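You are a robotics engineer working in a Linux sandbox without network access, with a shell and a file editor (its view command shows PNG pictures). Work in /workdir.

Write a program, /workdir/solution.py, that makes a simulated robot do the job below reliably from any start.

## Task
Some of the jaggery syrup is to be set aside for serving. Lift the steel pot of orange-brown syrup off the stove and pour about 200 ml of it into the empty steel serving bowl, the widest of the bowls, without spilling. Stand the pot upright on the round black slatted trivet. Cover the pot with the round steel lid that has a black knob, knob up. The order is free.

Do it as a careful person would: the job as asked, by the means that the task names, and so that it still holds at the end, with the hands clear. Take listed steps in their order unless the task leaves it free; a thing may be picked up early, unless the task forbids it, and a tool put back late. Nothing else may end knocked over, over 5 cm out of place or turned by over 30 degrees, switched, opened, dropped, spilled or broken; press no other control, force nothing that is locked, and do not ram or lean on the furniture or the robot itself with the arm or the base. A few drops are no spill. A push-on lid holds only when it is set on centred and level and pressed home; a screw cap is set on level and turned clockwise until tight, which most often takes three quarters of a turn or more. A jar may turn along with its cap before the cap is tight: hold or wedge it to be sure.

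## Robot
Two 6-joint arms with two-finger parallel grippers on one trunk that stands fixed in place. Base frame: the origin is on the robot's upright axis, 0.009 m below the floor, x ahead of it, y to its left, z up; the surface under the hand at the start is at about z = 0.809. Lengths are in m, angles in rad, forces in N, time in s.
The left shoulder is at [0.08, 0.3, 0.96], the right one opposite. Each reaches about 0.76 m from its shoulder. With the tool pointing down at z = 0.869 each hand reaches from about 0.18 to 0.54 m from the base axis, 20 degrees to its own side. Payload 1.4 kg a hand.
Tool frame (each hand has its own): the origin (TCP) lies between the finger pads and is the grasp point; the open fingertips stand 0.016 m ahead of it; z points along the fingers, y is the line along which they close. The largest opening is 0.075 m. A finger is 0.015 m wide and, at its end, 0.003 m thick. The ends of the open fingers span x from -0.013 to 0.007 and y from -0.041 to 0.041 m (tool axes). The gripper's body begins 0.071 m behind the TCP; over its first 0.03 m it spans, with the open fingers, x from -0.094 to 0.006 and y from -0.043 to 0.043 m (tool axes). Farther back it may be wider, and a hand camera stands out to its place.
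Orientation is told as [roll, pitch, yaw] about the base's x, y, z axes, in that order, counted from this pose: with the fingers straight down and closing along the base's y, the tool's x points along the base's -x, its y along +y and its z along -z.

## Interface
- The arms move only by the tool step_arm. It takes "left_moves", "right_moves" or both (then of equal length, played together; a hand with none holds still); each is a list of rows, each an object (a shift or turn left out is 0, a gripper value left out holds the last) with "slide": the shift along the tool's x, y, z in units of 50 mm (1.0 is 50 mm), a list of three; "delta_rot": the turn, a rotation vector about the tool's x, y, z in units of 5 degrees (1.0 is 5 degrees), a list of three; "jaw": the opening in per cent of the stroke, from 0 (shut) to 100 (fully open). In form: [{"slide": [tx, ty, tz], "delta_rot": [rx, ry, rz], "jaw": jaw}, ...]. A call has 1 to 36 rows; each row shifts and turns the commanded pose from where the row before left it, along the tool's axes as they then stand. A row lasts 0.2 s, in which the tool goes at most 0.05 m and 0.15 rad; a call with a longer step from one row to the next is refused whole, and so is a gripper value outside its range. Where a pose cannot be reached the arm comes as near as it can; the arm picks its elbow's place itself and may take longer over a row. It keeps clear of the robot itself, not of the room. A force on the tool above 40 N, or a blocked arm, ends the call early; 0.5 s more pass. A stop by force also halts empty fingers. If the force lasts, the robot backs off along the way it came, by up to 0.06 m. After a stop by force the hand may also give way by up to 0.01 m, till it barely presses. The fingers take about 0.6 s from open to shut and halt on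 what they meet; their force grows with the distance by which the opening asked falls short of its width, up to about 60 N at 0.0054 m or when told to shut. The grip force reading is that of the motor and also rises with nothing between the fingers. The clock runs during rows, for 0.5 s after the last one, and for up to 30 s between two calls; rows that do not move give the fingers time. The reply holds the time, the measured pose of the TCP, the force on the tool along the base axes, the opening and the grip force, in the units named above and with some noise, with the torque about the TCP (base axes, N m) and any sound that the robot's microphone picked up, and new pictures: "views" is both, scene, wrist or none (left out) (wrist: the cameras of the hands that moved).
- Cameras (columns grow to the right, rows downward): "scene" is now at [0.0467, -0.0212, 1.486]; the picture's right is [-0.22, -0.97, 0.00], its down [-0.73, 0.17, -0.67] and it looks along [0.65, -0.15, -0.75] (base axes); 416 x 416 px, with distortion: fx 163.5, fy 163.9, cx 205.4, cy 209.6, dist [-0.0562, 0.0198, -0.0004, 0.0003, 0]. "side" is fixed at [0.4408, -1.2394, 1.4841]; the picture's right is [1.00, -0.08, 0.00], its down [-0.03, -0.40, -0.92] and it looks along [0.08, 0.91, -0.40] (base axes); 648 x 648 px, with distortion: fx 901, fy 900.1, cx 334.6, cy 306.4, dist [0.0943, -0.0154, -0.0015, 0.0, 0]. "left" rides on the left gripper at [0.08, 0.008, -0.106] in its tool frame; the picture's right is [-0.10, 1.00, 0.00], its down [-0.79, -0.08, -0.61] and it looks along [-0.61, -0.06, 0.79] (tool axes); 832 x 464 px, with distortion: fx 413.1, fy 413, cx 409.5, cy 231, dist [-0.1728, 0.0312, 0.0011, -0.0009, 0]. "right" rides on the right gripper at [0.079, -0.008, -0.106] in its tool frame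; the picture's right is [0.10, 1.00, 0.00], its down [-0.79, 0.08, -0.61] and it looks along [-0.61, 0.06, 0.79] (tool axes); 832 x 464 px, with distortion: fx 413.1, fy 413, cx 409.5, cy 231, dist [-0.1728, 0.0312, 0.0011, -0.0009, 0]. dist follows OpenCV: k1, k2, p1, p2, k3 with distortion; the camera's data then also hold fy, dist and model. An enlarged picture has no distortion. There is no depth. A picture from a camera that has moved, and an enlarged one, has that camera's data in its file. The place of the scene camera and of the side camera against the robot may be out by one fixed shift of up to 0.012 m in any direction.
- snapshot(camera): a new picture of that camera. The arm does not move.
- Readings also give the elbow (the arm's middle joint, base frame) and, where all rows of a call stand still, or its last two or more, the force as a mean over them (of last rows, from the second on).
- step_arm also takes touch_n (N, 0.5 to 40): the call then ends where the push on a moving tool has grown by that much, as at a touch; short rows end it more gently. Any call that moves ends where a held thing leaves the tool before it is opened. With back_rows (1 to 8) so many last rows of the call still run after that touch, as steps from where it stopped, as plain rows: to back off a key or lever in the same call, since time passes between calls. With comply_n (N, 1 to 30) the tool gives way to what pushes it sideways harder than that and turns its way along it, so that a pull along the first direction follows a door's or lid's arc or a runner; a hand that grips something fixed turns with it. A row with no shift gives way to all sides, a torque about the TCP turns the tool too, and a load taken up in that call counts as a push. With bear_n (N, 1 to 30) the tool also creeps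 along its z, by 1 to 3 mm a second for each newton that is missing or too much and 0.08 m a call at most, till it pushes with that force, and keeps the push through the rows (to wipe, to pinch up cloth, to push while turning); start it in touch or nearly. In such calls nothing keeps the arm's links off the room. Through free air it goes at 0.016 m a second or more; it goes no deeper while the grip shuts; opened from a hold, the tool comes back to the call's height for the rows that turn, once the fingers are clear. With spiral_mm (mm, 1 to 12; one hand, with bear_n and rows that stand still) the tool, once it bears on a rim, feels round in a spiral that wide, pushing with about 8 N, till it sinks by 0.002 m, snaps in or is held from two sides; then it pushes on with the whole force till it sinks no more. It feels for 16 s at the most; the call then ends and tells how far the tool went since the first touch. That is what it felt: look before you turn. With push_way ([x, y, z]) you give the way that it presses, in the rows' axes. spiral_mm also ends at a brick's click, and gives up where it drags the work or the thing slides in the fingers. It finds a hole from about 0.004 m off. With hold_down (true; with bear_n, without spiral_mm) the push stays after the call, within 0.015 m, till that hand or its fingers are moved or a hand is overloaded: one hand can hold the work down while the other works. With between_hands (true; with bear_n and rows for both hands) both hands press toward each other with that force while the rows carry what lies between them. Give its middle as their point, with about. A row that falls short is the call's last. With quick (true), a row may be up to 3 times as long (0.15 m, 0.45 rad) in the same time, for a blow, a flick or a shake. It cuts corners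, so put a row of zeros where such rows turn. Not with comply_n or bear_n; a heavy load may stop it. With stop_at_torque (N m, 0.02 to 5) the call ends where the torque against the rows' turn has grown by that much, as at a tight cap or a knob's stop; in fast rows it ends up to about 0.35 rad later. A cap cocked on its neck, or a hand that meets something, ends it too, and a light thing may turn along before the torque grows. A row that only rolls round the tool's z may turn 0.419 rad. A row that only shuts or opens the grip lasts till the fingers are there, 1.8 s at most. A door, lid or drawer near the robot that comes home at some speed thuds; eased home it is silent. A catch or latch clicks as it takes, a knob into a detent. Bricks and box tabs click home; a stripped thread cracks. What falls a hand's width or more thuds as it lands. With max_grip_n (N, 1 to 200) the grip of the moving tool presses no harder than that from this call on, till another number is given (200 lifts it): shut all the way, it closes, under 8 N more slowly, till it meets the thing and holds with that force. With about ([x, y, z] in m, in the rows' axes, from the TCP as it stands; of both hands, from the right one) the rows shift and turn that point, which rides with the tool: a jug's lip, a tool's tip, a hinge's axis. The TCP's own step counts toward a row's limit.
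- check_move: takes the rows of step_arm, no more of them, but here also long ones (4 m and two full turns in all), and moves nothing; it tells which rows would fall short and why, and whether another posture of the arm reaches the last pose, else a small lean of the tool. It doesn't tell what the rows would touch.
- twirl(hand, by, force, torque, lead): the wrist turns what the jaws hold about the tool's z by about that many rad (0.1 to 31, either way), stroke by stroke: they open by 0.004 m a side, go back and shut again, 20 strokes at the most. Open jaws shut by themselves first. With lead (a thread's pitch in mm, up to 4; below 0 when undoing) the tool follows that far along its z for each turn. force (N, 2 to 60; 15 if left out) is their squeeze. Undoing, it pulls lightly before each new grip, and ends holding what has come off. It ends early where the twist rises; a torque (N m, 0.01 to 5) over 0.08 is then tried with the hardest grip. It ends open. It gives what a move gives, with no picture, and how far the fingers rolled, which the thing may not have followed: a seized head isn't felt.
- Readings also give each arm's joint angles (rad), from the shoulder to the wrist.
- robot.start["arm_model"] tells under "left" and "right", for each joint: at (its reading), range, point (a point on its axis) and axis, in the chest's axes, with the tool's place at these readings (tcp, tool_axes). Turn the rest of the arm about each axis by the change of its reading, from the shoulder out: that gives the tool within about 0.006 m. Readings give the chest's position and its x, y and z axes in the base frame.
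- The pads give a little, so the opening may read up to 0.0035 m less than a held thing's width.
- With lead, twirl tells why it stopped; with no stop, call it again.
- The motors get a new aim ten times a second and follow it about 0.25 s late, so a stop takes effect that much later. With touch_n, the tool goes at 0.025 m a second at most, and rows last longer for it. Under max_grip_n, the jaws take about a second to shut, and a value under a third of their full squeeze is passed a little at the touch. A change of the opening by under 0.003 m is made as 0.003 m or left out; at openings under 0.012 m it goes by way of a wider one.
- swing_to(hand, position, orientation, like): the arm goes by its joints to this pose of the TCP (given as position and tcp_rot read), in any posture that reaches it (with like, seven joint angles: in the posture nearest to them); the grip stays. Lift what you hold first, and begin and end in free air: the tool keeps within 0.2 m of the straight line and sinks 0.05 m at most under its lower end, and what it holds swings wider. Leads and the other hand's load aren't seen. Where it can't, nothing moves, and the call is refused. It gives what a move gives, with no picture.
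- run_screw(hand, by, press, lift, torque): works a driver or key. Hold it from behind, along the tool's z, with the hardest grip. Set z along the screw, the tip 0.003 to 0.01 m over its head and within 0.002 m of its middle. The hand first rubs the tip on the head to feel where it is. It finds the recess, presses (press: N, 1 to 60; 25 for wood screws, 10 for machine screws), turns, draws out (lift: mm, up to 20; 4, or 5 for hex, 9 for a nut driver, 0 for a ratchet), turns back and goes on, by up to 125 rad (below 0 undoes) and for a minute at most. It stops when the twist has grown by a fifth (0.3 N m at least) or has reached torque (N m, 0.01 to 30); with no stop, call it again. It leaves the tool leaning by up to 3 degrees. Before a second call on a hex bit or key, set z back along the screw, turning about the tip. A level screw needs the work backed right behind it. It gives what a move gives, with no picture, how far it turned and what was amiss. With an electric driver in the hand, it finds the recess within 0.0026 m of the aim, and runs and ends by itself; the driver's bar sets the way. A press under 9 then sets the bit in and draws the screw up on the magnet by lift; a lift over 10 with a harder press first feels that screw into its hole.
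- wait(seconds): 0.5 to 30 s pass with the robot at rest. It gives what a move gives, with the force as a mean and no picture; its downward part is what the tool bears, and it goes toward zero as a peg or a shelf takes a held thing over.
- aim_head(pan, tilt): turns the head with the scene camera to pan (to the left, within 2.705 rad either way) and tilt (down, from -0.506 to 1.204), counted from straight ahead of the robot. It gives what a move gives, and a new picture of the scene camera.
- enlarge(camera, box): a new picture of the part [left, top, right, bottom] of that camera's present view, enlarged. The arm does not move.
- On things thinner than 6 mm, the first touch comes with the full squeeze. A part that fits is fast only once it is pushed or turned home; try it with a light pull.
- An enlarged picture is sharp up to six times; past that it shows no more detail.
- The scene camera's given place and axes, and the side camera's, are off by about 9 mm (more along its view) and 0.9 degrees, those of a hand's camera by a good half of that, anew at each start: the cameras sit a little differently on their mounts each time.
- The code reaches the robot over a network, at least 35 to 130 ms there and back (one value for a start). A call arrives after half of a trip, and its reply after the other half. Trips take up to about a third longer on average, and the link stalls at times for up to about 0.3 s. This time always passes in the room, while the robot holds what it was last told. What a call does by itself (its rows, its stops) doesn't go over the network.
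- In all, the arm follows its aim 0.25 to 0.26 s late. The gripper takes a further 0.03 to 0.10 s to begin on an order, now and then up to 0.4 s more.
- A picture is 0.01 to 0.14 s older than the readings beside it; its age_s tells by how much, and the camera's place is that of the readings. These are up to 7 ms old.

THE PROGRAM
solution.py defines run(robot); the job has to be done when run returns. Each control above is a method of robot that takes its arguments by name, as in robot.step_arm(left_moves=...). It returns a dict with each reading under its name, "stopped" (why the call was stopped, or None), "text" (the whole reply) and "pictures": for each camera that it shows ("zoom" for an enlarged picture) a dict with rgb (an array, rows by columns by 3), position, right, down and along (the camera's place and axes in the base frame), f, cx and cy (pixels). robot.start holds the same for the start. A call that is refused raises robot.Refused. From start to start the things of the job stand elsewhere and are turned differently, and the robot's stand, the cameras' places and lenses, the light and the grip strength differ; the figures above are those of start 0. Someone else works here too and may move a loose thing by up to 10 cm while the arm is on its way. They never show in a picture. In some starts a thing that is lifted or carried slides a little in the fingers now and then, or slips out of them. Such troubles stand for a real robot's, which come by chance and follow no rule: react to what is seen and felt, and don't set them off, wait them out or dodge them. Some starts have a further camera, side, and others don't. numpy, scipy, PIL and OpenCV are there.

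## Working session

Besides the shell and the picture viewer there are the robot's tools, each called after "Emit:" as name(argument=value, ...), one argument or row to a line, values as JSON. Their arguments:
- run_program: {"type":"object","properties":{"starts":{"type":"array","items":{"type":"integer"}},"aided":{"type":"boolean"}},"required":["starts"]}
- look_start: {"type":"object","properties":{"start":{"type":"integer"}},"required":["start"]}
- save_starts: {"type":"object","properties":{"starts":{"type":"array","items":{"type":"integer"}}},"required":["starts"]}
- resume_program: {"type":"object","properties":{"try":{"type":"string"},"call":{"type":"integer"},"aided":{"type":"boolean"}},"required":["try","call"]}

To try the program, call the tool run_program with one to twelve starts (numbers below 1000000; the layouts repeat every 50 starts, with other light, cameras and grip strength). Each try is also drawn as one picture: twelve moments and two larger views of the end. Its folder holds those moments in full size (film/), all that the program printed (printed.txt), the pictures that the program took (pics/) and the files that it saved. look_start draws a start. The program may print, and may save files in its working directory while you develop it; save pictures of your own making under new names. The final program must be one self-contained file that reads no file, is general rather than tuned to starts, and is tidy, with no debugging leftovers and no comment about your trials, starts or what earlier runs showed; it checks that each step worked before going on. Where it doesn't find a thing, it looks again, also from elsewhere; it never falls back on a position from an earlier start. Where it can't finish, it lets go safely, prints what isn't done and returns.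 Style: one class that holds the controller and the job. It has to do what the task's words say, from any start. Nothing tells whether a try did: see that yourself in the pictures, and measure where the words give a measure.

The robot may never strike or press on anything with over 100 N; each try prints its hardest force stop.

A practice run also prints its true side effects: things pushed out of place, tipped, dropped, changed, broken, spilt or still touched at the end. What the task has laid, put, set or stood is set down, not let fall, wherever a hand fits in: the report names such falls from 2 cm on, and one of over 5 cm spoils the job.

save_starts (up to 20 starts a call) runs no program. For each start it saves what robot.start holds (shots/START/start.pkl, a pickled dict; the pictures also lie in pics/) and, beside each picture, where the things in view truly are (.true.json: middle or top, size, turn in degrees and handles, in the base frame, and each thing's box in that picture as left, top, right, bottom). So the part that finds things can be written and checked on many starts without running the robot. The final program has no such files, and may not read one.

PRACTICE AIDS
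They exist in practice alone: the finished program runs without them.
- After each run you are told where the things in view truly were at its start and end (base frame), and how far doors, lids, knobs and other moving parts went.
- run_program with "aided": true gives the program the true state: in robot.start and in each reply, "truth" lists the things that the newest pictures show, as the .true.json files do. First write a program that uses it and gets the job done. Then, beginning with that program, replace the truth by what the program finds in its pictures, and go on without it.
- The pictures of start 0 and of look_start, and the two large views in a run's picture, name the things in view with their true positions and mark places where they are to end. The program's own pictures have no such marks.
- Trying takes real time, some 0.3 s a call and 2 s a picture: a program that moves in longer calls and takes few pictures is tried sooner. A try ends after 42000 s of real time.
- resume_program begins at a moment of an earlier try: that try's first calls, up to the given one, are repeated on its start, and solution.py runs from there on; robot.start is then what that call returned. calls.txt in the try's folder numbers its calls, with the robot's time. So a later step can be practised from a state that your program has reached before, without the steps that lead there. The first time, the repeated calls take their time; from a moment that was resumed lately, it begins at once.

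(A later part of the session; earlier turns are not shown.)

```bash
cd /workdir; cat dev/p1.py
```

```text
"""Pour 200 ml of syrup into the serving bowl, stand the pot on the trivet and cover it.

Every thing of the job has a round rim of known size, so one picture gives its place and
tilt. A hand's camera guides each grasp. The head camera watches what is carried together
with its goal, and reads the amount poured from the level in the bowl. The soft joints are
led with a model of load and friction that is learnt from the readings on the way.
"""
import math
from types import SimpleNamespace

import cv2
import numpy as np
from scipy import ndimage
from scipy.spatial.transform import Rotation

UP = np.array([0.0, 0.0, 1.0])
DEG = math.pi / 180

# Things: circles as (radius, height over the rim), the rim first; the rim's height over the foot.
CIRCLES = {
    "pot": ((0.0902, 0.0), (0.0735, -0.004), (0.0685, -0.0700)),
    "bowl": ((0.0637, 0.0),),
    "trivet": ((0.0763, 0.0), (0.0705, 0.0)),
    "lid": ((0.0920, 0.0),),
}
HEIGHT = {"pot": 0.074, "bowl": 0.0545, "trivet": 0.015, "lid": 0.005}
BOWL_DEPTH, BOWL_FLOOR_RADIUS, BOWL_FLARE = 0.0538, 0.0470, 0.225
KNOB_HEIGHT = 0.016
WANTED_ML = 200.0
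SYRUP_N_PER_ML = 0.012
# Weights of the pot (N), and the tilts (degrees) at which it is not yet pouring.
SAFE_TILTS = (6.0, 8.5, 13.0), (35.0, 25.0, 4.0)
# The way in which the pot pours, counted to the left from the way in which the fingers point.
POUR_ANGLE = 112 * DEG
# How far before its burner the pot's middle has to be for the flange to pass the stove's edge.
STOVE_DISTANCE = 0.246

# Grips: the point to take and the weight's centre (in the rim's axes, x along the fingers), a first
# guess of the weight (N), the opening to come with (per cent), the gaps that tell of a good hold, and
# how far the thing is carried tipped back: so the pot's weight seats its sloping flange in the fingers.
GRIPS = {
    "pot": SimpleNamespace(point=np.array([-0.089, 0.0, -0.001]), weight_centre=-0.05 * UP,
                           weight=8.5, opening=50, gaps=(0.0008, 0.0045), tipped=14 * DEG),
    "lid": SimpleNamespace(point=np.array([-0.004, 0.0, KNOB_HEIGHT + 0.002]), weight_centre=0 * UP,
                           weight=1.7, opening=70, gaps=(0.016, 0.03), tipped=0.0),
}

# Looking: pan and tilt of the head, and the heights at which to seek the counter and, over it, the stove.
HEAD_POSES = ((0.0, 0.88), (0.0, 0.88), (-0.35, 0.95), (0.35, 0.95), (0.0, 0.65))
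CAMERA_AXES = ("right", "down", "along")
COUNTER_HEIGHTS = np.array([0.775, 0.80, 0.825])
STOVE_HEIGHTS = np.array([0.12, 0.145, 0.17])

# Arms: link lengths, joint stiffness (N m / rad) and a first guess of joint friction (N m).
SIDE = {"left": -1, "right": 1}
SHOULDER_OFFSET, UPPER_ARM, FOREARM, WRIST = 0.02, 0.264, 0.2523, 0.0739
STAND_EDGE = np.array([0.08, -0.07])
ELBOW_STRAIGHT = 0.2402
WRIST_TO_TCP = np.array([0.0437, 0.0, 0.1666])
STIFFNESS = np.array([80.0, 80.0, 80.0, 10.0, 10.0, 10.0])
FRICTION = np.array([0.35, 0.8, 0.5, 0.08, 0.045, 0.04])
LOAD_FRICTION = np.array([0.0, 0.12, 0.12, 0.03, 0.03, 0.03])
MODEL_DOUBT = np.array([0.0] + [0.25] * 6 + [0.4] * 6)
ROW_SECONDS = 0.2
FINGERS_DOWN = np.diag([-1.0, 1.0, -1.0])
HAND_CAMERA = np.array([0.08, 0.0, -0.106])
FINGERTIPS = np.array([[0.003, -0.039, 0.013], [0.003, 0.039, 0.013]])


def unit(v):
    return v / np.linalg.norm(v, axis=-1, keepdims=True)


def turn(rotvec):
    return Rotation.from_rotvec(rotvec).as_matrix()


def turn_of(matrix):
    return Rotation.from_matrix(matrix).as_rotvec()


def turn_onto(a, b):
    """The shortest rotation that takes the direction a to b."""
    axis = np.cross(a, b)
    sine = np.linalg.norm(axis)
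    return turn(axis * math.atan2(sine, a @ b) / max(sine, 1e-9))


def heading(angle):
    return np.array([math.cos(angle), math.sin(angle), 0.0])


def bearing(v):
    return math.atan2(v[1], v[0])


def apart(a, b):
    """Distance of two places, seen from above."""
    return math.hypot(a[0] - b[0], a[1] - b[1])


def lean(normal):
    return math.acos(min(1.0, normal[2]))


def project(pic, points):
    """Pixels (column, row) of points of the base frame; far outside for those out of view."""
    d = points - pic["position"]
    depth = np.maximum(d @ pic["along"], 1e-3)
    x, y = d @ pic["right"] / depth, d @ pic["down"] / depth
    if pic.get("dist") is not None:
        k1, k2, p1, p2, k3 = pic["dist"]
        r2 = np.minimum(x * x + y * y, 4.0)
        gain = 1 + r2 * (k1 + r2 * (k2 + r2 * k3))
        x, y = (x * gain + 2 * p1 * x * y + p2 * (r2 + 2 * x * x),
                y * gain + 2 * p2 * x * y + p1 * (r2 + 2 * y * y))
    return np.stack([pic["cx"] + pic["f"] * x, pic["cy"] + pic.get("fy", pic["f"]) * y], -1)


def sample(image, pixels):
    """Values of an image at a grid of pixels, zero outside it."""
    pixels = np.clip(pixels, -9, 9999).astype(np.float32)
    return cv2.remap(image, pixels[..., 0], pixels[..., 1], cv2.INTER_LINEAR)


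def blurred(pic, sigma):
    return cv2.GaussianBlur(pic["rgb"].astype(np.float32), (0, 0), sigma)


def circle(radius, normal=UP, height=0.0, count=120):
    angles = np.linspace(0, 2 * math.pi, count, endpoint=False)[:, None]
    normal = normal[..., None, :]
    u = unit(np.cross([0.0, 1.0, 0.0], normal))
    return radius * (np.cos(angles) * u + np.sin(angles) * np.cross(normal, u)) + height * normal


def normal_of(state):
    """A rim's state is its centre and the slopes of its axis, five numbers."""
    return unit(np.concatenate([state[..., 3:], np.ones_like(state[..., :1])], -1))


def outline(pic, points):
    """Pixels of closed curves, and their outward directions when seen from above."""
    pixels = project(pic, points)
    along = np.roll(pixels, -1, -2) - np.roll(pixels, 1, -2) + 1e-9
    return pixels, unit(np.stack([-along[..., 1], along[..., 0]], -1))


def edge_field(pic, sigma):
    """Edge directions as doubled angles, with weak and strong edges counting much alike."""
    gy, gx = np.gradient(np.sqrt(blurred(pic, sigma) + 4), axis=(0, 1))
    xx, xy, yy = (gx * gx).mean(2), (gx * gy).mean(2), (gy * gy).mean(2)
    return np.dstack([xx - yy, 2 * xy]) / (xx + yy + (0.3 / sigma) ** 2)[..., None] ** 0.85


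def match(pic, field, name, states):
    """How well the picture's edges run along a thing's circles, for many possible states."""
    total = 0.0
    for radius, height in CIRCLES[name]:
        spokes = circle(radius, normal_of(states), height, 40)
        pixels, out = outline(pic, states[:, None, :3] + spokes)
        edge = sample(field, pixels)
        along = edge[..., 0] * (out[..., 0] ** 2 - out[..., 1] ** 2) + edge[..., 1] * 2 * out.prod(-1)
        if height < -0.02:
            along *= (spokes[..., :2] * (pic["position"] - states[:, None, :3])[..., :2]).sum(-1) > 0
        total = total + along.mean(1)
    return total


def best_states(states, scores, spacing, count):
    scores, found = scores.copy(), []
    while len(found) < count and np.isfinite(scores.max()):
        found.append(states[scores.argmax()])
        scores[np.linalg.norm(states[:, :3] - found[-1][:3], axis=1) < spacing] = -np.inf
    return found


def nearest_edges(image, pixels, out, reach, falling):
    """For each point of an outline, the offset of a clear edge near it, and whether there is one."""
    offsets = np.arange(-reach - 1, reach + 1.01, 0.25)
    line = pixels[:, None] + out[:, None] * offsets[:, None]
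    step = sample(image, line - 0.5 * out[:, None]) - sample(image, line + 0.5 * out[:, None])
    strength = np.maximum(step.mean(2), 0) if falling else np.sqrt((step ** 2).mean(2))
    strength = ndimage.gaussian_filter1d(strength, 1.5, axis=1)
    peak = (strength >= ndimage.maximum_filter1d(strength, 7, axis=1)) & (np.abs(offsets) <= reach)
    merit = (peak & (strength > 3)) * np.sqrt(strength) / (1 + (offsets / reach) ** 2)
    inside = ((line > 1) & (line < np.array(image.shape[1::-1]) - 2)).all((1, 2))
    return offsets[merit.argmax(1)], inside & (merit.max(1) > 0)


def refine_rim(pic, image, name, start, prior, spread, reach):
    """Fits centre and tilt (five numbers) to the edges; gives them and the share of the rim seen."""
    def rim(x):
        return x[:3] + circle(CIRCLES[name][0][0], normal_of(x))

    x = start.copy()
    for window in np.geomspace(reach, 1.5, 7):
        pixels, out = outline(pic, rim(x))
        offset, found = nearest_edges(image, pixels, out, window, name == "trivet")
        slopes = np.stack([((project(pic, rim(x + 1e-5 * e)) - pixels) * out).sum(1) / 1e-5
                           for e in np.eye(5)], 1)
        step = np.zeros(5)
        for scale in (0.6, 0.4, 0.25, 0.2):
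            weight = found / (1 + ((offset - slopes @ step) / (scale * window + 0.2)) ** 2) ** 2
            step = np.linalg.solve(slopes.T * weight @ slopes + np.diag(spread ** -2),
                                   slopes.T @ (weight * offset) + (prior - x) / spread ** 2)
        x += step
    return x, float((found * np.exp(-((offset - slopes @ step) / 0.7) ** 4)).mean())


def fit_rim(pic, name, centre, normal=UP, span=0.02, depth=0.02, tilt=0.05):
    """The rim of a thing near a guess that is unsure by span across the view, by depth along it
    and by tilt in its slope. With no depth the thing is taken to keep its height."""
    ray = centre - pic["position"]
    distance = ray @ pic["along"]
    step = max(0.0022, span / 12, distance / pic["f"])
    sigma = 0.8 * step * pic["f"] / distance
    radius = CIRCLES[name][0][0]
    ray = unit(ray)
    across = unit(np.cross(ray, UP))
    axes = np.eye(5)
    axes[:3, :3] = across, np.cross(ray if depth else UP, across), ray
    steps = np.array([step, step, min(depth, step * distance / radius), *[min(tilt, step / radius)] * 2])

    def lattice(*counts):
        ranges = [np.arange(-n, n + 1) if size else [0] for n, size in zip(counts, steps)]
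        return np.stack(np.meshgrid(*ranges), -1).reshape(-1, 5) * steps @ axes

    prior = np.r_[centre, normal[:2] / normal[2]]
    wide = math.ceil(span / step)
    states = prior + lattice(wide, wide, round(depth / (steps[2] + 1e-9)), 0, 0)
    coarse, fine = edge_field(pic, sigma), edge_field(pic, max(0.8, sigma / 2))
    spread = np.array([span, span, depth, tilt, tilt]) / 2 + 1e-6
    image, around, fits = blurred(pic, 0.7), lattice(1, 1, 1, 1, 1), []
    for state in best_states(states, match(pic, coarse, name, states), 2.5 * step, 4):
        for field, scale in ((coarse, 1.0), (coarse, 0.7), (coarse, 0.5), (fine, 0.5), (fine, 0.3), (fine, 0.2)):
            near = state + scale * around
            state = near[match(pic, field, name, near).argmax()]
        fits += [refine_rim(pic, image, name, state, prior, spread, reach) for reach in (2.5, 5.0)]
    states, seen = map(np.array, zip(*fits))
    best = (seen + match(pic, fine, name, states)).argmax()
    return SimpleNamespace(centre=states[best, :3], normal=normal_of(states[best]), seen=seen[best])


def likeness(pic, name, centres):
    """From 0 to 1, how far the colours inside rims at these centres suit the thing."""
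    image = blurred(pic, 0.6)
    radius = CIRCLES[name][0][0]

    def colours(*radii, height=0.0):
        points = np.vstack([circle(r, UP, height, 16) for r in radii])
        return sample(image, project(pic, centres[:, None] + points))

    inner = colours(0.3 * radius, 0.55 * radius, 0.75 * radius)
    if name == "pot":
        red, green, blue = np.moveaxis(inner, -1, 0)
        return np.clip(2 * ((red > 1.5 * blue + 8) & (red > 1.12 * green)).mean(1), 0, 1)
    light = inner.mean((1, 2))
    if name == "trivet":
        stripes = inner.mean(2).std(1) / (light + 5)
        return np.clip((130 - light) / 30, 0, 1) * np.clip(stripes / 0.25, 0, 1)
    ground = np.percentile(colours(1.3 * radius).mean(2), 40, axis=1)
    steel = np.clip((light - ground - 25) / 40, 0, 1)
    if name == "lid":
        knob = colours(0.004, height=KNOB_HEIGHT).mean((1, 2))
        return steel * np.clip((0.85 - knob / (light + 1)) / 0.25, 0, 1)
    return steel


def candidates(pic, name, heights, count=3):
    """The likeliest places of a thing whose rim lies at about one of these heights."""
    xs = np.arange(0.2, 1.0 if name == "pot" else 0.76, 0.006)
    ys = np.arange(-0.62, 0.62, 0.006)
    field = edge_field(pic, 0.8)
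    layers = [np.stack(np.meshgrid(xs, ys, z, 0.0, 0.0), -1).reshape(-1, 5) for z in heights]
    scores = np.hstack([match(pic, field, name, layer) for layer in layers])
    keep = np.argsort(scores)[-2000:]
    states = np.vstack(layers)[keep]
    scores = scores[keep] * (0.1 + likeness(pic, name, states[:, :3]))
    return [state[:3] for state in best_states(states, scores, 0.06, count)]


def syrup_in(pic, bowl):
    """Millilitres in the bowl, from the line where the dark syrup meets the bright far wall."""
    depths = np.arange(0.002, 0.048, 0.0002)
    spokes = circle(1.0, bowl.normal)
    spokes = spokes[spokes @ unit((bowl.centre - pic["position"]) * [1, 1, 0]) > 0.25]
    wall = (bowl.centre + (depths - BOWL_DEPTH)[:, None] * bowl.normal
            + spokes[:, None] * (BOWL_FLOOR_RADIUS + BOWL_FLARE * depths)[:, None])
    green = sample(blurred(pic, 0.6), project(pic, wall))[..., 1]
    above, below = green[:, 16:], green[:, :-16]
    edge = (below < 0.62 * above) * np.maximum(green[:, 10:-6] - green[:, 6:-10], 0) / (above + 20)
    best = ndimage.gaussian_filter1d(edge.sum(0), 1.0).argmax()
    if (edge[:, best] > 0.1).sum() < 9:
        return None
    depth = depths[best + 8]
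    top = BOWL_FLOOR_RADIUS + BOWL_FLARE * depth
    return 1e6 * math.pi * depth * (top ** 2 + top * BOWL_FLOOR_RADIUS + BOWL_FLOOR_RADIUS ** 2) / 3 - 2


def camera_offset(pic, pose):
    """The shift of a hand's camera (tool axes) that puts the open fingertips where they show
    against a bright wall, or None if they don't stand out."""
    position, rotation = pose
    grey = blurred(pic, 0.8).mean(2)
    rows, columns = np.indices(grey.shape)
    tips = position + FINGERTIPS @ rotation.T
    shown = []
    for tip, way in zip(project(pic, tips), project(pic, tips + 0.01 * rotation[:, 2])):
        near = np.hypot(columns - tip[0], rows - tip[1]) < 0.12 * pic["f"]
        dark, bright = np.percentile(grey[near], [1, 55])
        labels, _ = ndimage.label(near & (grey < (dark + bright) / 2))
        if dark > 0.6 * bright:
            return None
        finger = np.argwhere(labels == 1 + np.bincount(labels.ravel())[1:].argmax())[:, ::-1]
        ahead = finger @ unit(way - tip)
        shown.append(finger[ahead > np.sort(ahead)[-3:].mean() - 0.02 * pic["f"]].mean(0))
    shift = np.zeros(3)
    for _ in range(4):
        pixels = project(pic, tips - rotation @ shift)
        slopes = np.stack([(project(pic, tips - rotation @ (shift + 1e-5 * e)) - pixels).ravel() / 1e-5
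                           for e in np.eye(3)], 1)
        miss = (shown - pixels).ravel()
        shift += np.linalg.lstsq(slopes, miss, rcond=None)[0]
    return shift if np.abs(miss).max() < 5 and np.linalg.norm(shift) < 0.022 else None
```

```bash
cd /workdir; sed -n 1,420p dev/p2.py
```

```text
def tool_axes(azimuth, dip, roll=0.0):
    """Axes of a tool that points this way, so far under the horizon, and is rolled so far."""
    return turn(azimuth * UP) @ turn([0, math.pi / 2 + dip, 0]) @ turn(roll * UP)


def carrying_axes(name, azimuth):
    return turn(azimuth * UP) @ turn([0, -GRIPS[name].tipped, 0])


def wrist_of(arm, pose):
    return pose[0] - pose[1] @ WRIST_TO_TCP - arm.shoulder


def joints_for(arm, pose):
    """Joint angles for a pose of the tool, and the room left to the arm's limits (mm or degrees)."""
    wrist, (x, _, z) = wrist_of(arm, pose), pose[1].T
    ahead = heading(bearing(wrist))
    aside = math.asin(np.clip(z @ np.cross(UP, ahead), -1, 1))
    dip = math.atan2(-z[2], z @ ahead)
    out, up = wrist @ ahead - SHOULDER_OFFSET - WRIST * math.cos(dip), wrist[2] + WRIST * math.sin(dip)
    span, slope = math.hypot(out, up), math.atan2(up, out)
    upper, fore = (math.acos(np.clip((a * a + span * span - b * b) / (2 * a * span), -1, 1))
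                   for a, b in ((UPPER_ARM, FOREARM), (FOREARM, UPPER_ARM)))
    shoulder, elbow = math.pi / 2 - slope - upper, ELBOW_STRAIGHT + upper + fore
    unrolled = -ahead * math.sin(dip) - UP * math.cos(dip)
    roll = math.atan2(x @ np.cross(z, unrolled), x @ unrolled)
    joints = np.array([arm.side * bearing(wrist), shoulder, elbow, math.pi / 2 + dip - shoulder - elbow,
                       math.pi / 2 - arm.side * aside, arm.side * roll])
    sag = 4 + 12 * math.cos(aside)
    off_stand = (wrist - WRIST * (ahead * math.cos(dip) - UP * math.sin(dip)))[::2] - STAND_EDGE
    room = min(np.minimum(joints - arm.low, arm.high - joints).min() / DEG - 5,
               (joints[3] - arm.low[3]) / DEG - sag, 72 - abs(aside) / DEG, 1000 * (UPPER_ARM + FOREARM - span),
               500 * min(wrist @ ahead - 0.14, off_stand.max() - 0.05,
                         apart(wrist, (0, -2 * arm.shoulder[1])) - 0.12))
    return joints, room


def chain(arm, joints):
    """The tool's pose at these joint angles, a point on each joint's axis, and the axes."""
    ahead = heading(arm.side * joints[0])
    left = np.cross(UP, ahead)
    upper, fore, hand, unrolled = (ahead * math.sin(a) + UP * math.cos(a) for a in (
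        joints[1], joints[1:3].sum() - ELBOW_STRAIGHT, joints[1:4].sum(), joints[1:4].sum() + math.pi / 2))
    points = arm.shoulder + np.cumsum([0 * UP, SHOULDER_OFFSET * ahead, UPPER_ARM * upper,
                                       FOREARM * fore, WRIST * hand, 0 * UP], 0)
    z = hand * math.sin(joints[4]) + arm.side * left * math.cos(joints[4])
    x = turn(arm.side * joints[5] * z) @ unrolled
    rotation = np.column_stack([x, np.cross(z, x), z])
    axes = np.array([arm.side * UP, left, left, left, arm.side * unrolled, arm.side * z])
    return (points[-1] + rotation @ WRIST_TO_TCP, rotation), points, axes


def way_between(arm, start, end, speed):
    """Poses for rows that start and stop softly; the wrist goes round the shoulder, not through it."""
    a, b = wrist_of(arm, start), wrist_of(arm, end)
    sweep = bearing(b) - bearing(a)
    back = turn(-sweep * UP)
    twist = turn_of(start[1].T @ back @ end[1])
    length = np.linalg.norm(end[0] - start[0]) + 0.3 * np.linalg.norm(twist)
    count = max(3, math.ceil(max(length, 0.6 * math.sqrt(length)) / speed / ROW_SECONDS))
    poses = []
    for share in (1 - np.cos(np.linspace(0, math.pi, count + 1)[1:])) / 2:
        swept = turn(share * sweep * UP)
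        rotation = swept @ start[1] @ turn(share * twist)
        poses.append((arm.shoulder + swept @ (a + share * (back @ b - a)) + rotation @ WRIST_TO_TCP, rotation))
    return poses


def rows_between(start, end):
    """Rows of step_arm that lead from one pose to another."""
    shift, twist = end[0] - start[0], turn_of(start[1].T @ end[1])
    count = 1 + int(max(np.linalg.norm(shift) / 0.048, np.linalg.norm(twist) / 0.145))
    return [{"slide": (shift @ start[1] @ turn(twist * k / count) / count / 0.05).tolist(),
             "delta_rot": (twist / count / (5 * DEG)).tolist()} for k in range(count)]


def torque_terms(arm, joints):
    """What weight, friction and steady offsets (the arm's model) each add to the joints' torques."""
    (position, rotation), points, axes = chain(arm, joints)
    lever = (np.cross(position + rotation @ arm.load_centre - points, UP) * axes).sum(1)
    friction = FRICTION + LOAD_FRICTION * np.abs(arm.model[0] * lever)
    return np.column_stack([lever, np.diag(friction * arm.sliding), np.diag(FRICTION)]), friction


def pot_grasp(centre, azimuth):
    """The tool lies along the sloping flange, with its camera to the left."""
    return centre + turn(azimuth * UP) @ GRIPS["pot"].point, tool_axes(azimuth, 10 * DEG, math.pi / 2)


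def lid_grasp(centre, azimuth, dip):
    return centre + turn(azimuth * UP) @ GRIPS["lid"].point, tool_axes(azimuth, dip)


def pouring_pose(bowl, azimuth, tilt):
    """Centre and axes of the pot's rim when it is rolled to the left with its lip over the bowl."""
    axes = turn(azimuth * UP) @ turn(tilt * heading(POUR_ANGLE + math.pi / 2))
    height = HEIGHT["pot"] * math.cos(tilt) - 0.02 * math.sin(tilt) + 0.028
    lip = bowl + height * UP - 0.012 * heading(azimuth + POUR_ANGLE)
    return lip - CIRCLES["pot"][0][0] * axes @ heading(POUR_ANGLE), axes


def ready_pose(bowl, azimuth):
    """The pot as it is carried, beside the bowl and a little higher than when it pours."""
    return pouring_pose(bowl, azimuth, 25 * DEG)[0] + 0.015 * UP, carrying_axes("pot", azimuth)


class SyrupServer:
    """The controller of both arms and the job."""

    def __init__(self, robot):
        self.robot = robot
        self.readings = robot.start
        self.arms = [self.describe_arm(hand) for hand in SIDE]
        self.head_view = None
        self.head_tilt_error = np.eye(3)
        self.things = {}
        self.counter_height = self.burner = self.lid_place = None
        self.grip = None
        self.poured = 0.0
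        self.pour_tilt = 0.0
        self.stove_distance = STOVE_DISTANCE

    # Arms

    def describe_arm(self, hand):
        model = self.readings["arm_model"][hand]
        low, high = np.delete(model["range"], 2, 0).T
        shoulder = np.r_[model["point"][0][:2], model["point"][1][2]] + self.readings["chest position"]
        arm = SimpleNamespace(hand=hand, side=SIDE[hand], low=low, high=high, shoulder=shoulder,
                              model=np.r_[0.0, [0.85] * 6, [0.0] * 6], doubt=np.diag(MODEL_DOUBT ** 2),
                              sliding=np.zeros(6), load_centre=np.zeros(3), camera_shift=None)
        arm.aim = self.pose(arm)
        return arm

    def pose(self, arm):
        rotation = Rotation.from_euler("xyz", self.readings[arm.hand + "_tcp_rot"]).as_matrix()
        return np.array(self.readings[arm.hand + "_position"]), rotation @ FINGERS_DOWN

    def aim_for(self, arm, joints):
        """The pose to command so that the soft joints come to these angles."""
        joints = joints + torque_terms(arm, joints)[0] @ arm.model / STIFFNESS
        joints[2] = max(joints[2], ELBOW_STRAIGHT + 0.12)
        return chain(arm, np.clip(joints, arm.low + 0.02, arm.high - 0.02))[0]

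    def play(self, arm, rows):
        for first in range(0, len(rows), 36):
            self.readings = self.robot.step_arm(**{arm.hand + "_moves": rows[first:first + 36]})
            lost = self.grip and self.gap(arm) < GRIPS[self.grip.name].gaps[0]
            if lost:
                self.forget_load()
            if self.readings["stopped"]:
                arm.aim = self.pose(arm)
            if lost or self.readings["stopped"]:
                raise RuntimeError("the load left the fingers" if lost else self.readings["stopped"])

    def gap(self, arm):
        return self.readings[arm.hand + "_finger_gap"]

    def set_jaw(self, arm, opening):
        self.play(arm, [{"jaw": opening}] * 2)

    def move(self, arm, pose, speed=0.12, weight=None, free=True):
        """Leads the tool to a pose, while the weight that it bears may change. Only a move that
        ends in free air teaches the model."""
        start = self.pose(arm)
        way = way_between(arm, start, pose, speed)
        weights = np.linspace(arm.model[0], arm.model[0] if weight is None else weight, len(way) + 1)
        joints, rows = joints_for(arm, start)[0], []
        for step, arm.model[0] in zip(way, weights[1:]):
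            before, joints = joints, joints_for(arm, step)[0]
            arm.sliding = np.clip(arm.sliding + (joints - before) / 0.0015, -1, 1)
            last, arm.aim = arm.aim, self.aim_for(arm, joints)
            rows += rows_between(last, arm.aim)
        self.play(arm, rows)
        if free:
            self.learn(arm)

    def learn(self, arm):
        """A Kalman step on the arm's model, from how far the joints rest off their command."""
        joints = joints_for(arm, self.pose(arm))[0]
        terms, friction = torque_terms(arm, joints)
        torques = STIFFNESS * (joints_for(arm, arm.aim)[0] - joints)
        arm.doubt += np.diag(np.r_[0.04 * arm.model[0], [0.02] * 6, [0.2] * 6] ** 2)
        noise = np.diag((friction * (1.15 - np.abs(arm.sliding))) ** 2)
        gain = arm.doubt @ terms.T @ np.linalg.inv(terms @ arm.doubt @ terms.T + noise)
        arm.model += gain @ (torques - terms @ arm.model)
        arm.doubt -= gain @ terms @ arm.doubt

    def settle(self, arm, pose, speed=0.12, within=0.003):
        for _ in range(3):
            self.move(arm, pose, speed)
            if np.linalg.norm(self.pose(arm)[0] - pose[0]) < within:
                return

    def park(self, arm):
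        """Lifts the empty hand and takes it to its own side, out of the head's view."""
        position, rotation = self.pose(arm)
        if position[2] < 0.98:
            self.move(arm, (np.r_[position[:2], 1.0] - 0.03 * rotation[:, 2] * [1, 1, 0], rotation), 0.15, free=False)
        arm.aim = arm.shoulder + [0.02, -0.32 * arm.side, 0.09], tool_axes(-1.5 * arm.side, 1.2)
        self.readings = self.robot.swing_to(
            hand=arm.hand, position=arm.aim[0].tolist(), like=np.insert(joints_for(arm, arm.aim)[0], 2, 0).tolist(),
            orientation=Rotation.from_matrix(arm.aim[1] @ FINGERS_DOWN).as_euler("xyz").tolist())

    # Eyes

    def levelled(self, pic):
        axes = np.column_stack([self.head_view[key] for key in CAMERA_AXES])
        return {**pic, **{key: axes @ self.head_tilt_error @ axes.T @ pic[key] for key in CAMERA_AXES}}

    def close_up(self, centre, half=0.16):
        view = self.levelled(self.head_view)
        size = np.array(view["rgb"].shape[1::-1])
        width = min(round(2 * half * view["f"] / np.linalg.norm(centre - view["position"])), size.min())
        corner = np.clip(np.round(project(view, centre) - width / 2), 0, size - width)
        box = [int(v) for v in (*corner, *(corner + width))]
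        return self.levelled(self.robot.enlarge(camera="scene", box=box)["pictures"]["zoom"])

    def find(self, name, *feet):
        """Looks about for a thing whose foot is at about one of these heights."""
        heights = np.array(feet) + HEIGHT[name]
        for pan, tilt in HEAD_POSES:
            self.readings = self.robot.aim_head(pan=pan, tilt=tilt)
            self.head_view = self.readings["pictures"]["scene"]
            for centre in candidates(self.levelled(self.head_view), name, heights):
                pic = self.close_up(centre)
                rim = fit_rim(pic, name, centre, span=0.015, depth=0.06)
                if (rim.seen > 0.6 and np.abs(rim.centre[2] - heights).min() < 0.025
                        and likeness(pic, name, rim.centre[None])[0] > 0.3):
                    self.things[name] = rim
                    return rim
        raise RuntimeError(f"the {name} is not to be seen")

    def survey(self):
        """Finds the things, and from their level rims the head camera's own tilt."""
        for arm in self.arms:
            self.park(arm)
        for name in ("bowl", "lid", "trivet"):
            self.find(name, *COUNTER_HEIGHTS)
        self.find("pot", *(self.things["bowl"].centre[2] - HEIGHT["bowl"] + STOVE_HEIGHTS))
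        level = turn_onto(unit(sum(self.things[name].normal for name in ("bowl", "lid", "pot"))), UP)
        axes = np.column_stack([self.head_view[key] for key in CAMERA_AXES])
        self.head_tilt_error = axes.T @ level @ axes @ self.head_tilt_error
        eye = self.head_view["position"]
        for rim in self.things.values():
            rim.centre, rim.normal = eye + level @ (rim.centre - eye), UP
        self.counter_height = np.mean([self.things[name].centre[2] - HEIGHT[name] for name in ("bowl", "lid")])
        self.burner = self.things["pot"].centre - HEIGHT["pot"] * UP
        self.lid_place = self.things["lid"].centre

    def still_there(self, name, pic=None, least=0.3):
        """Whether a thing that the arm may partly hide lies where it was last seen."""
        known = self.things[name]
        rim = fit_rim(pic or self.close_up(known.centre), name, known.centre, known.normal, 0.008, 0, 0)
        if rim.seen < least or apart(rim.centre, known.centre) > 0.012:
            return False
        known.centre = rim.centre
        return True

    def hand_view(self, arm):
        pic = self.robot.snapshot(camera=arm.hand)["pictures"][arm.hand]
        if arm.camera_shift is None:
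            return pic
        return {**pic, "position": pic["position"] + self.pose(arm)[1] @ arm.camera_shift}

    def raise_hand(self, arm, azimuth):
        """Brings the open hand high over the counter; the first time, it checks its camera there."""
        self.set_jaw(arm, 100)
        for dip in (25, 15, 5):
            self.move(arm, (arm.shoulder + 0.19 * UP + 0.48 * heading(azimuth), tool_axes(azimuth, dip * DEG)), 0.2)
            if arm.camera_shift is None:
                arm.camera_shift = camera_offset(self.hand_view(arm), self.pose(arm))
            if arm.camera_shift is not None:
                return

    def sight(self, arm, name, guess):
        """Where a level rim lies for this arm, and the turn from true directions to its readings."""
        position = self.pose(arm)[0]
        rim = fit_rim(self.hand_view(arm), name, guess, span=0.045, depth=0.03, tilt=0.1)
        if rim.seen < 0.42 or lean(rim.normal) > 10 * DEG:
            raise RuntimeError(f"the {name} is not where it was")
        skew = turn_onto(UP, rim.normal)
        return position + (rim.centre - position) @ skew, skew

    # Holding

    def grasp(self, arm, name, azimuth):
        """Shuts the fingers on a thing and notes how it lies in the hand."""
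        self.set_jaw(arm, 0)
        spec, centre = GRIPS[name], self.things[name].centre
        position, rotation = self.pose(arm)
        if not spec.gaps[0] < self.gap(arm) < spec.gaps[1]:
            self.withdraw(arm, name)
            raise RuntimeError(f"the fingers missed the {name}")
        axes = turn_onto(UP, self.things[name].normal) @ turn(azimuth * UP)
        self.grip = SimpleNamespace(name=name, tool=axes.T @ rotation, home=(centre, azimuth),
                                    shift=centre + axes @ spec.point - position)
        if not self.still_there(name):
            self.grip.shift = np.zeros(3)
            self.track()
        arm.load_centre = (spec.weight_centre - spec.point) @ self.grip.tool
        arm.doubt[0, 0] = (0.3 * spec.weight) ** 2

    def held_pose(self):
        """Centre and axes of the held thing's rim, as the head camera would see them."""
        position, rotation = self.pose(self.arm)
        axes = rotation @ self.grip.tool.T
        return position + self.grip.shift - axes @ GRIPS[self.grip.name].point, axes

    def tool_for(self, centre, axes):
        return centre + axes @ GRIPS[self.grip.name].point - self.grip.shift, axes @ self.grip.tool

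    def best_azimuth(self, poses_at, liked):
        """The way to point the held thing, nearest to the liked one, that leaves the arm room."""
        def merit(azimuth):
            room = min(joints_for(self.arm, self.tool_for(*pose))[1] for pose in poses_at(azimuth))
            return min(room, 15) - 5 * abs(azimuth - liked)
        return max(np.arange(-120, 121, 2) * DEG, key=merit)

    def track(self, pic=None):
        """Corrects the grip's data by a look at the held thing; tells whether it was seen."""
        centre, axes = self.held_pose()
        point = GRIPS[self.grip.name].point
        pic = pic or self.close_up(centre)
        for span, droop in ((0.012, 0.0), (0.045, 0.0), (0.025, 0.2), (0.025, 0.4), (0.025, -0.2)):
            guess = axes @ turn([0, droop, 0])
            rim = fit_rim(pic, self.grip.name, centre + (axes - guess) @ point, guess[:, 2], span, 0.025, 0.1)
            if rim.seen > 0.5:
                break
        else:
            return False
        position, rotation = self.pose(self.arm)
        axes = turn_onto(axes[:, 2], rim.normal) @ axes
        self.grip.tool = axes.T @ rotation
        self.grip.shift = rim.centre + axes @ point - position
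        return True

    def hold_is_poor(self):
        return self.gap(self.arm) > GRIPS[self.grip.name].gaps[1]

    def bring(self, centre, axes, within, speed=0.1):
        """Carries the held thing to a pose, till the head camera sees it there."""
        for _ in range(4):
            self.settle(self.arm, self.tool_for(centre, axes), speed, within)
            if not self.track():
                raise RuntimeError(f"the {self.grip.name} is not to be seen in the hand")
            seen_centre, seen_axes = self.held_pose()
            if (apart(seen_centre, centre) < within and abs(seen_centre[2] - centre[2]) < 2 * within
                    and np.linalg.norm(seen_axes[:, 2] - axes[:, 2]) < 2.5 * DEG):
                return
        if np.linalg.norm(seen_centre - centre) > within + 0.015:
            raise RuntimeError(f"the {self.grip.name} does not come to its place")

    def lift(self, first, last):
        """Takes over the held thing's weight, then brings it by way of one offset to another."""
        name = self.grip.name
        centre, axes = self.held_pose()
        self.move(self.arm, self.tool_for(centre + 0.006 * UP, axes), 0.03, GRIPS[name].weight, free=False)
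        axes = carrying_axes(name, bearing(axes[:, 0]))
        self.move(self.arm, self.tool_for(centre + first, axes), 0.08)
        self.bring(centre + last, axes, 0.012)

    def carry_over(self, place, azimuth):
        """Carries the held thing higher than the stove and all that lies on the counter."""
        name = self.grip.name
        centre, axes = self.held_pose()
        height = self.burner[2] + HEIGHT[name] + 0.055
        if centre[2] < height - 0.02:
            self.move(self.arm, self.tool_for(np.r_[centre[:2], height], carrying_axes(name, bearing(axes[:, 0]))))
        self.settle(self.arm, self.tool_for(np.r_[place[:2], height], carrying_axes(name, azimuth)), 0.14, 0.015)
        self.track()

    def set_down(self, centre):
        """Lowers the held thing till its support bears it, and lets go."""
        arm, name = self.arm, self.grip.name
        axes = turn(bearing(self.held_pose()[1][:, 0]) * UP)
        self.move(arm, self.tool_for(centre + 0.002 * UP, axes), 0.04, free=False)
        self.move(arm, self.tool_for(centre - 0.004 * UP, axes), 0.02, 0.0, free=False)
        self.forget_load()
        self.withdraw(arm, name)

    def put_back(self):
        """Sets what is held where it was taken, and clears the hand."""
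        if self.grip:
            home, azimuth = self.grip.home
            self.carry_over(home, azimuth)
            self.settle(self.arm, self.tool_for(home + 0.025 * UP, turn(azimuth * UP)))
            self.track()
            self.set_down(home)
        self.park(self.arm)

    def forget_load(self):
        self.grip = None
        self.arm.model[0] = self.arm.doubt[0] = self.arm.doubt[:, 0] = 0.0

    def withdraw(self, arm, name):
        """Eases the joints, so that the hand won't spring, opens it and backs it off."""
        last, arm.aim = arm.aim, self.pose(arm)
        arm.sliding = np.zeros(6)
        self.play(arm, rows_between(last, arm.aim))
        self.set_jaw(arm, GRIPS[name].opening)
        position, rotation = self.pose(arm)
        self.move(arm, (position - 0.05 * rotation[:, 2], rotation), 0.08)

    # The pot

    def take_pot(self):
        """Pinches the pot's flange, with the fingertips right up to its wall, and lifts it."""
        pot = self.find("pot", self.burner[2], self.counter_height + HEIGHT["trivet"]).centre

        def merit(option):
            arm, azimuth = option
            room = min(joints_for(arm, pot_grasp(pot - back * heading(azimuth), azimuth))[1] for back in (0, 0.07))
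            suits = arm.hand == "left" and room > -10
            return min(room, 22) + 40 * suits - 5 * abs(azimuth - bearing(pot - arm.shoulder))

        self.arm, azimuth = max(((arm, a * DEG) for arm in self.arms for a in range(-90, 91, 2)), key=merit)
```

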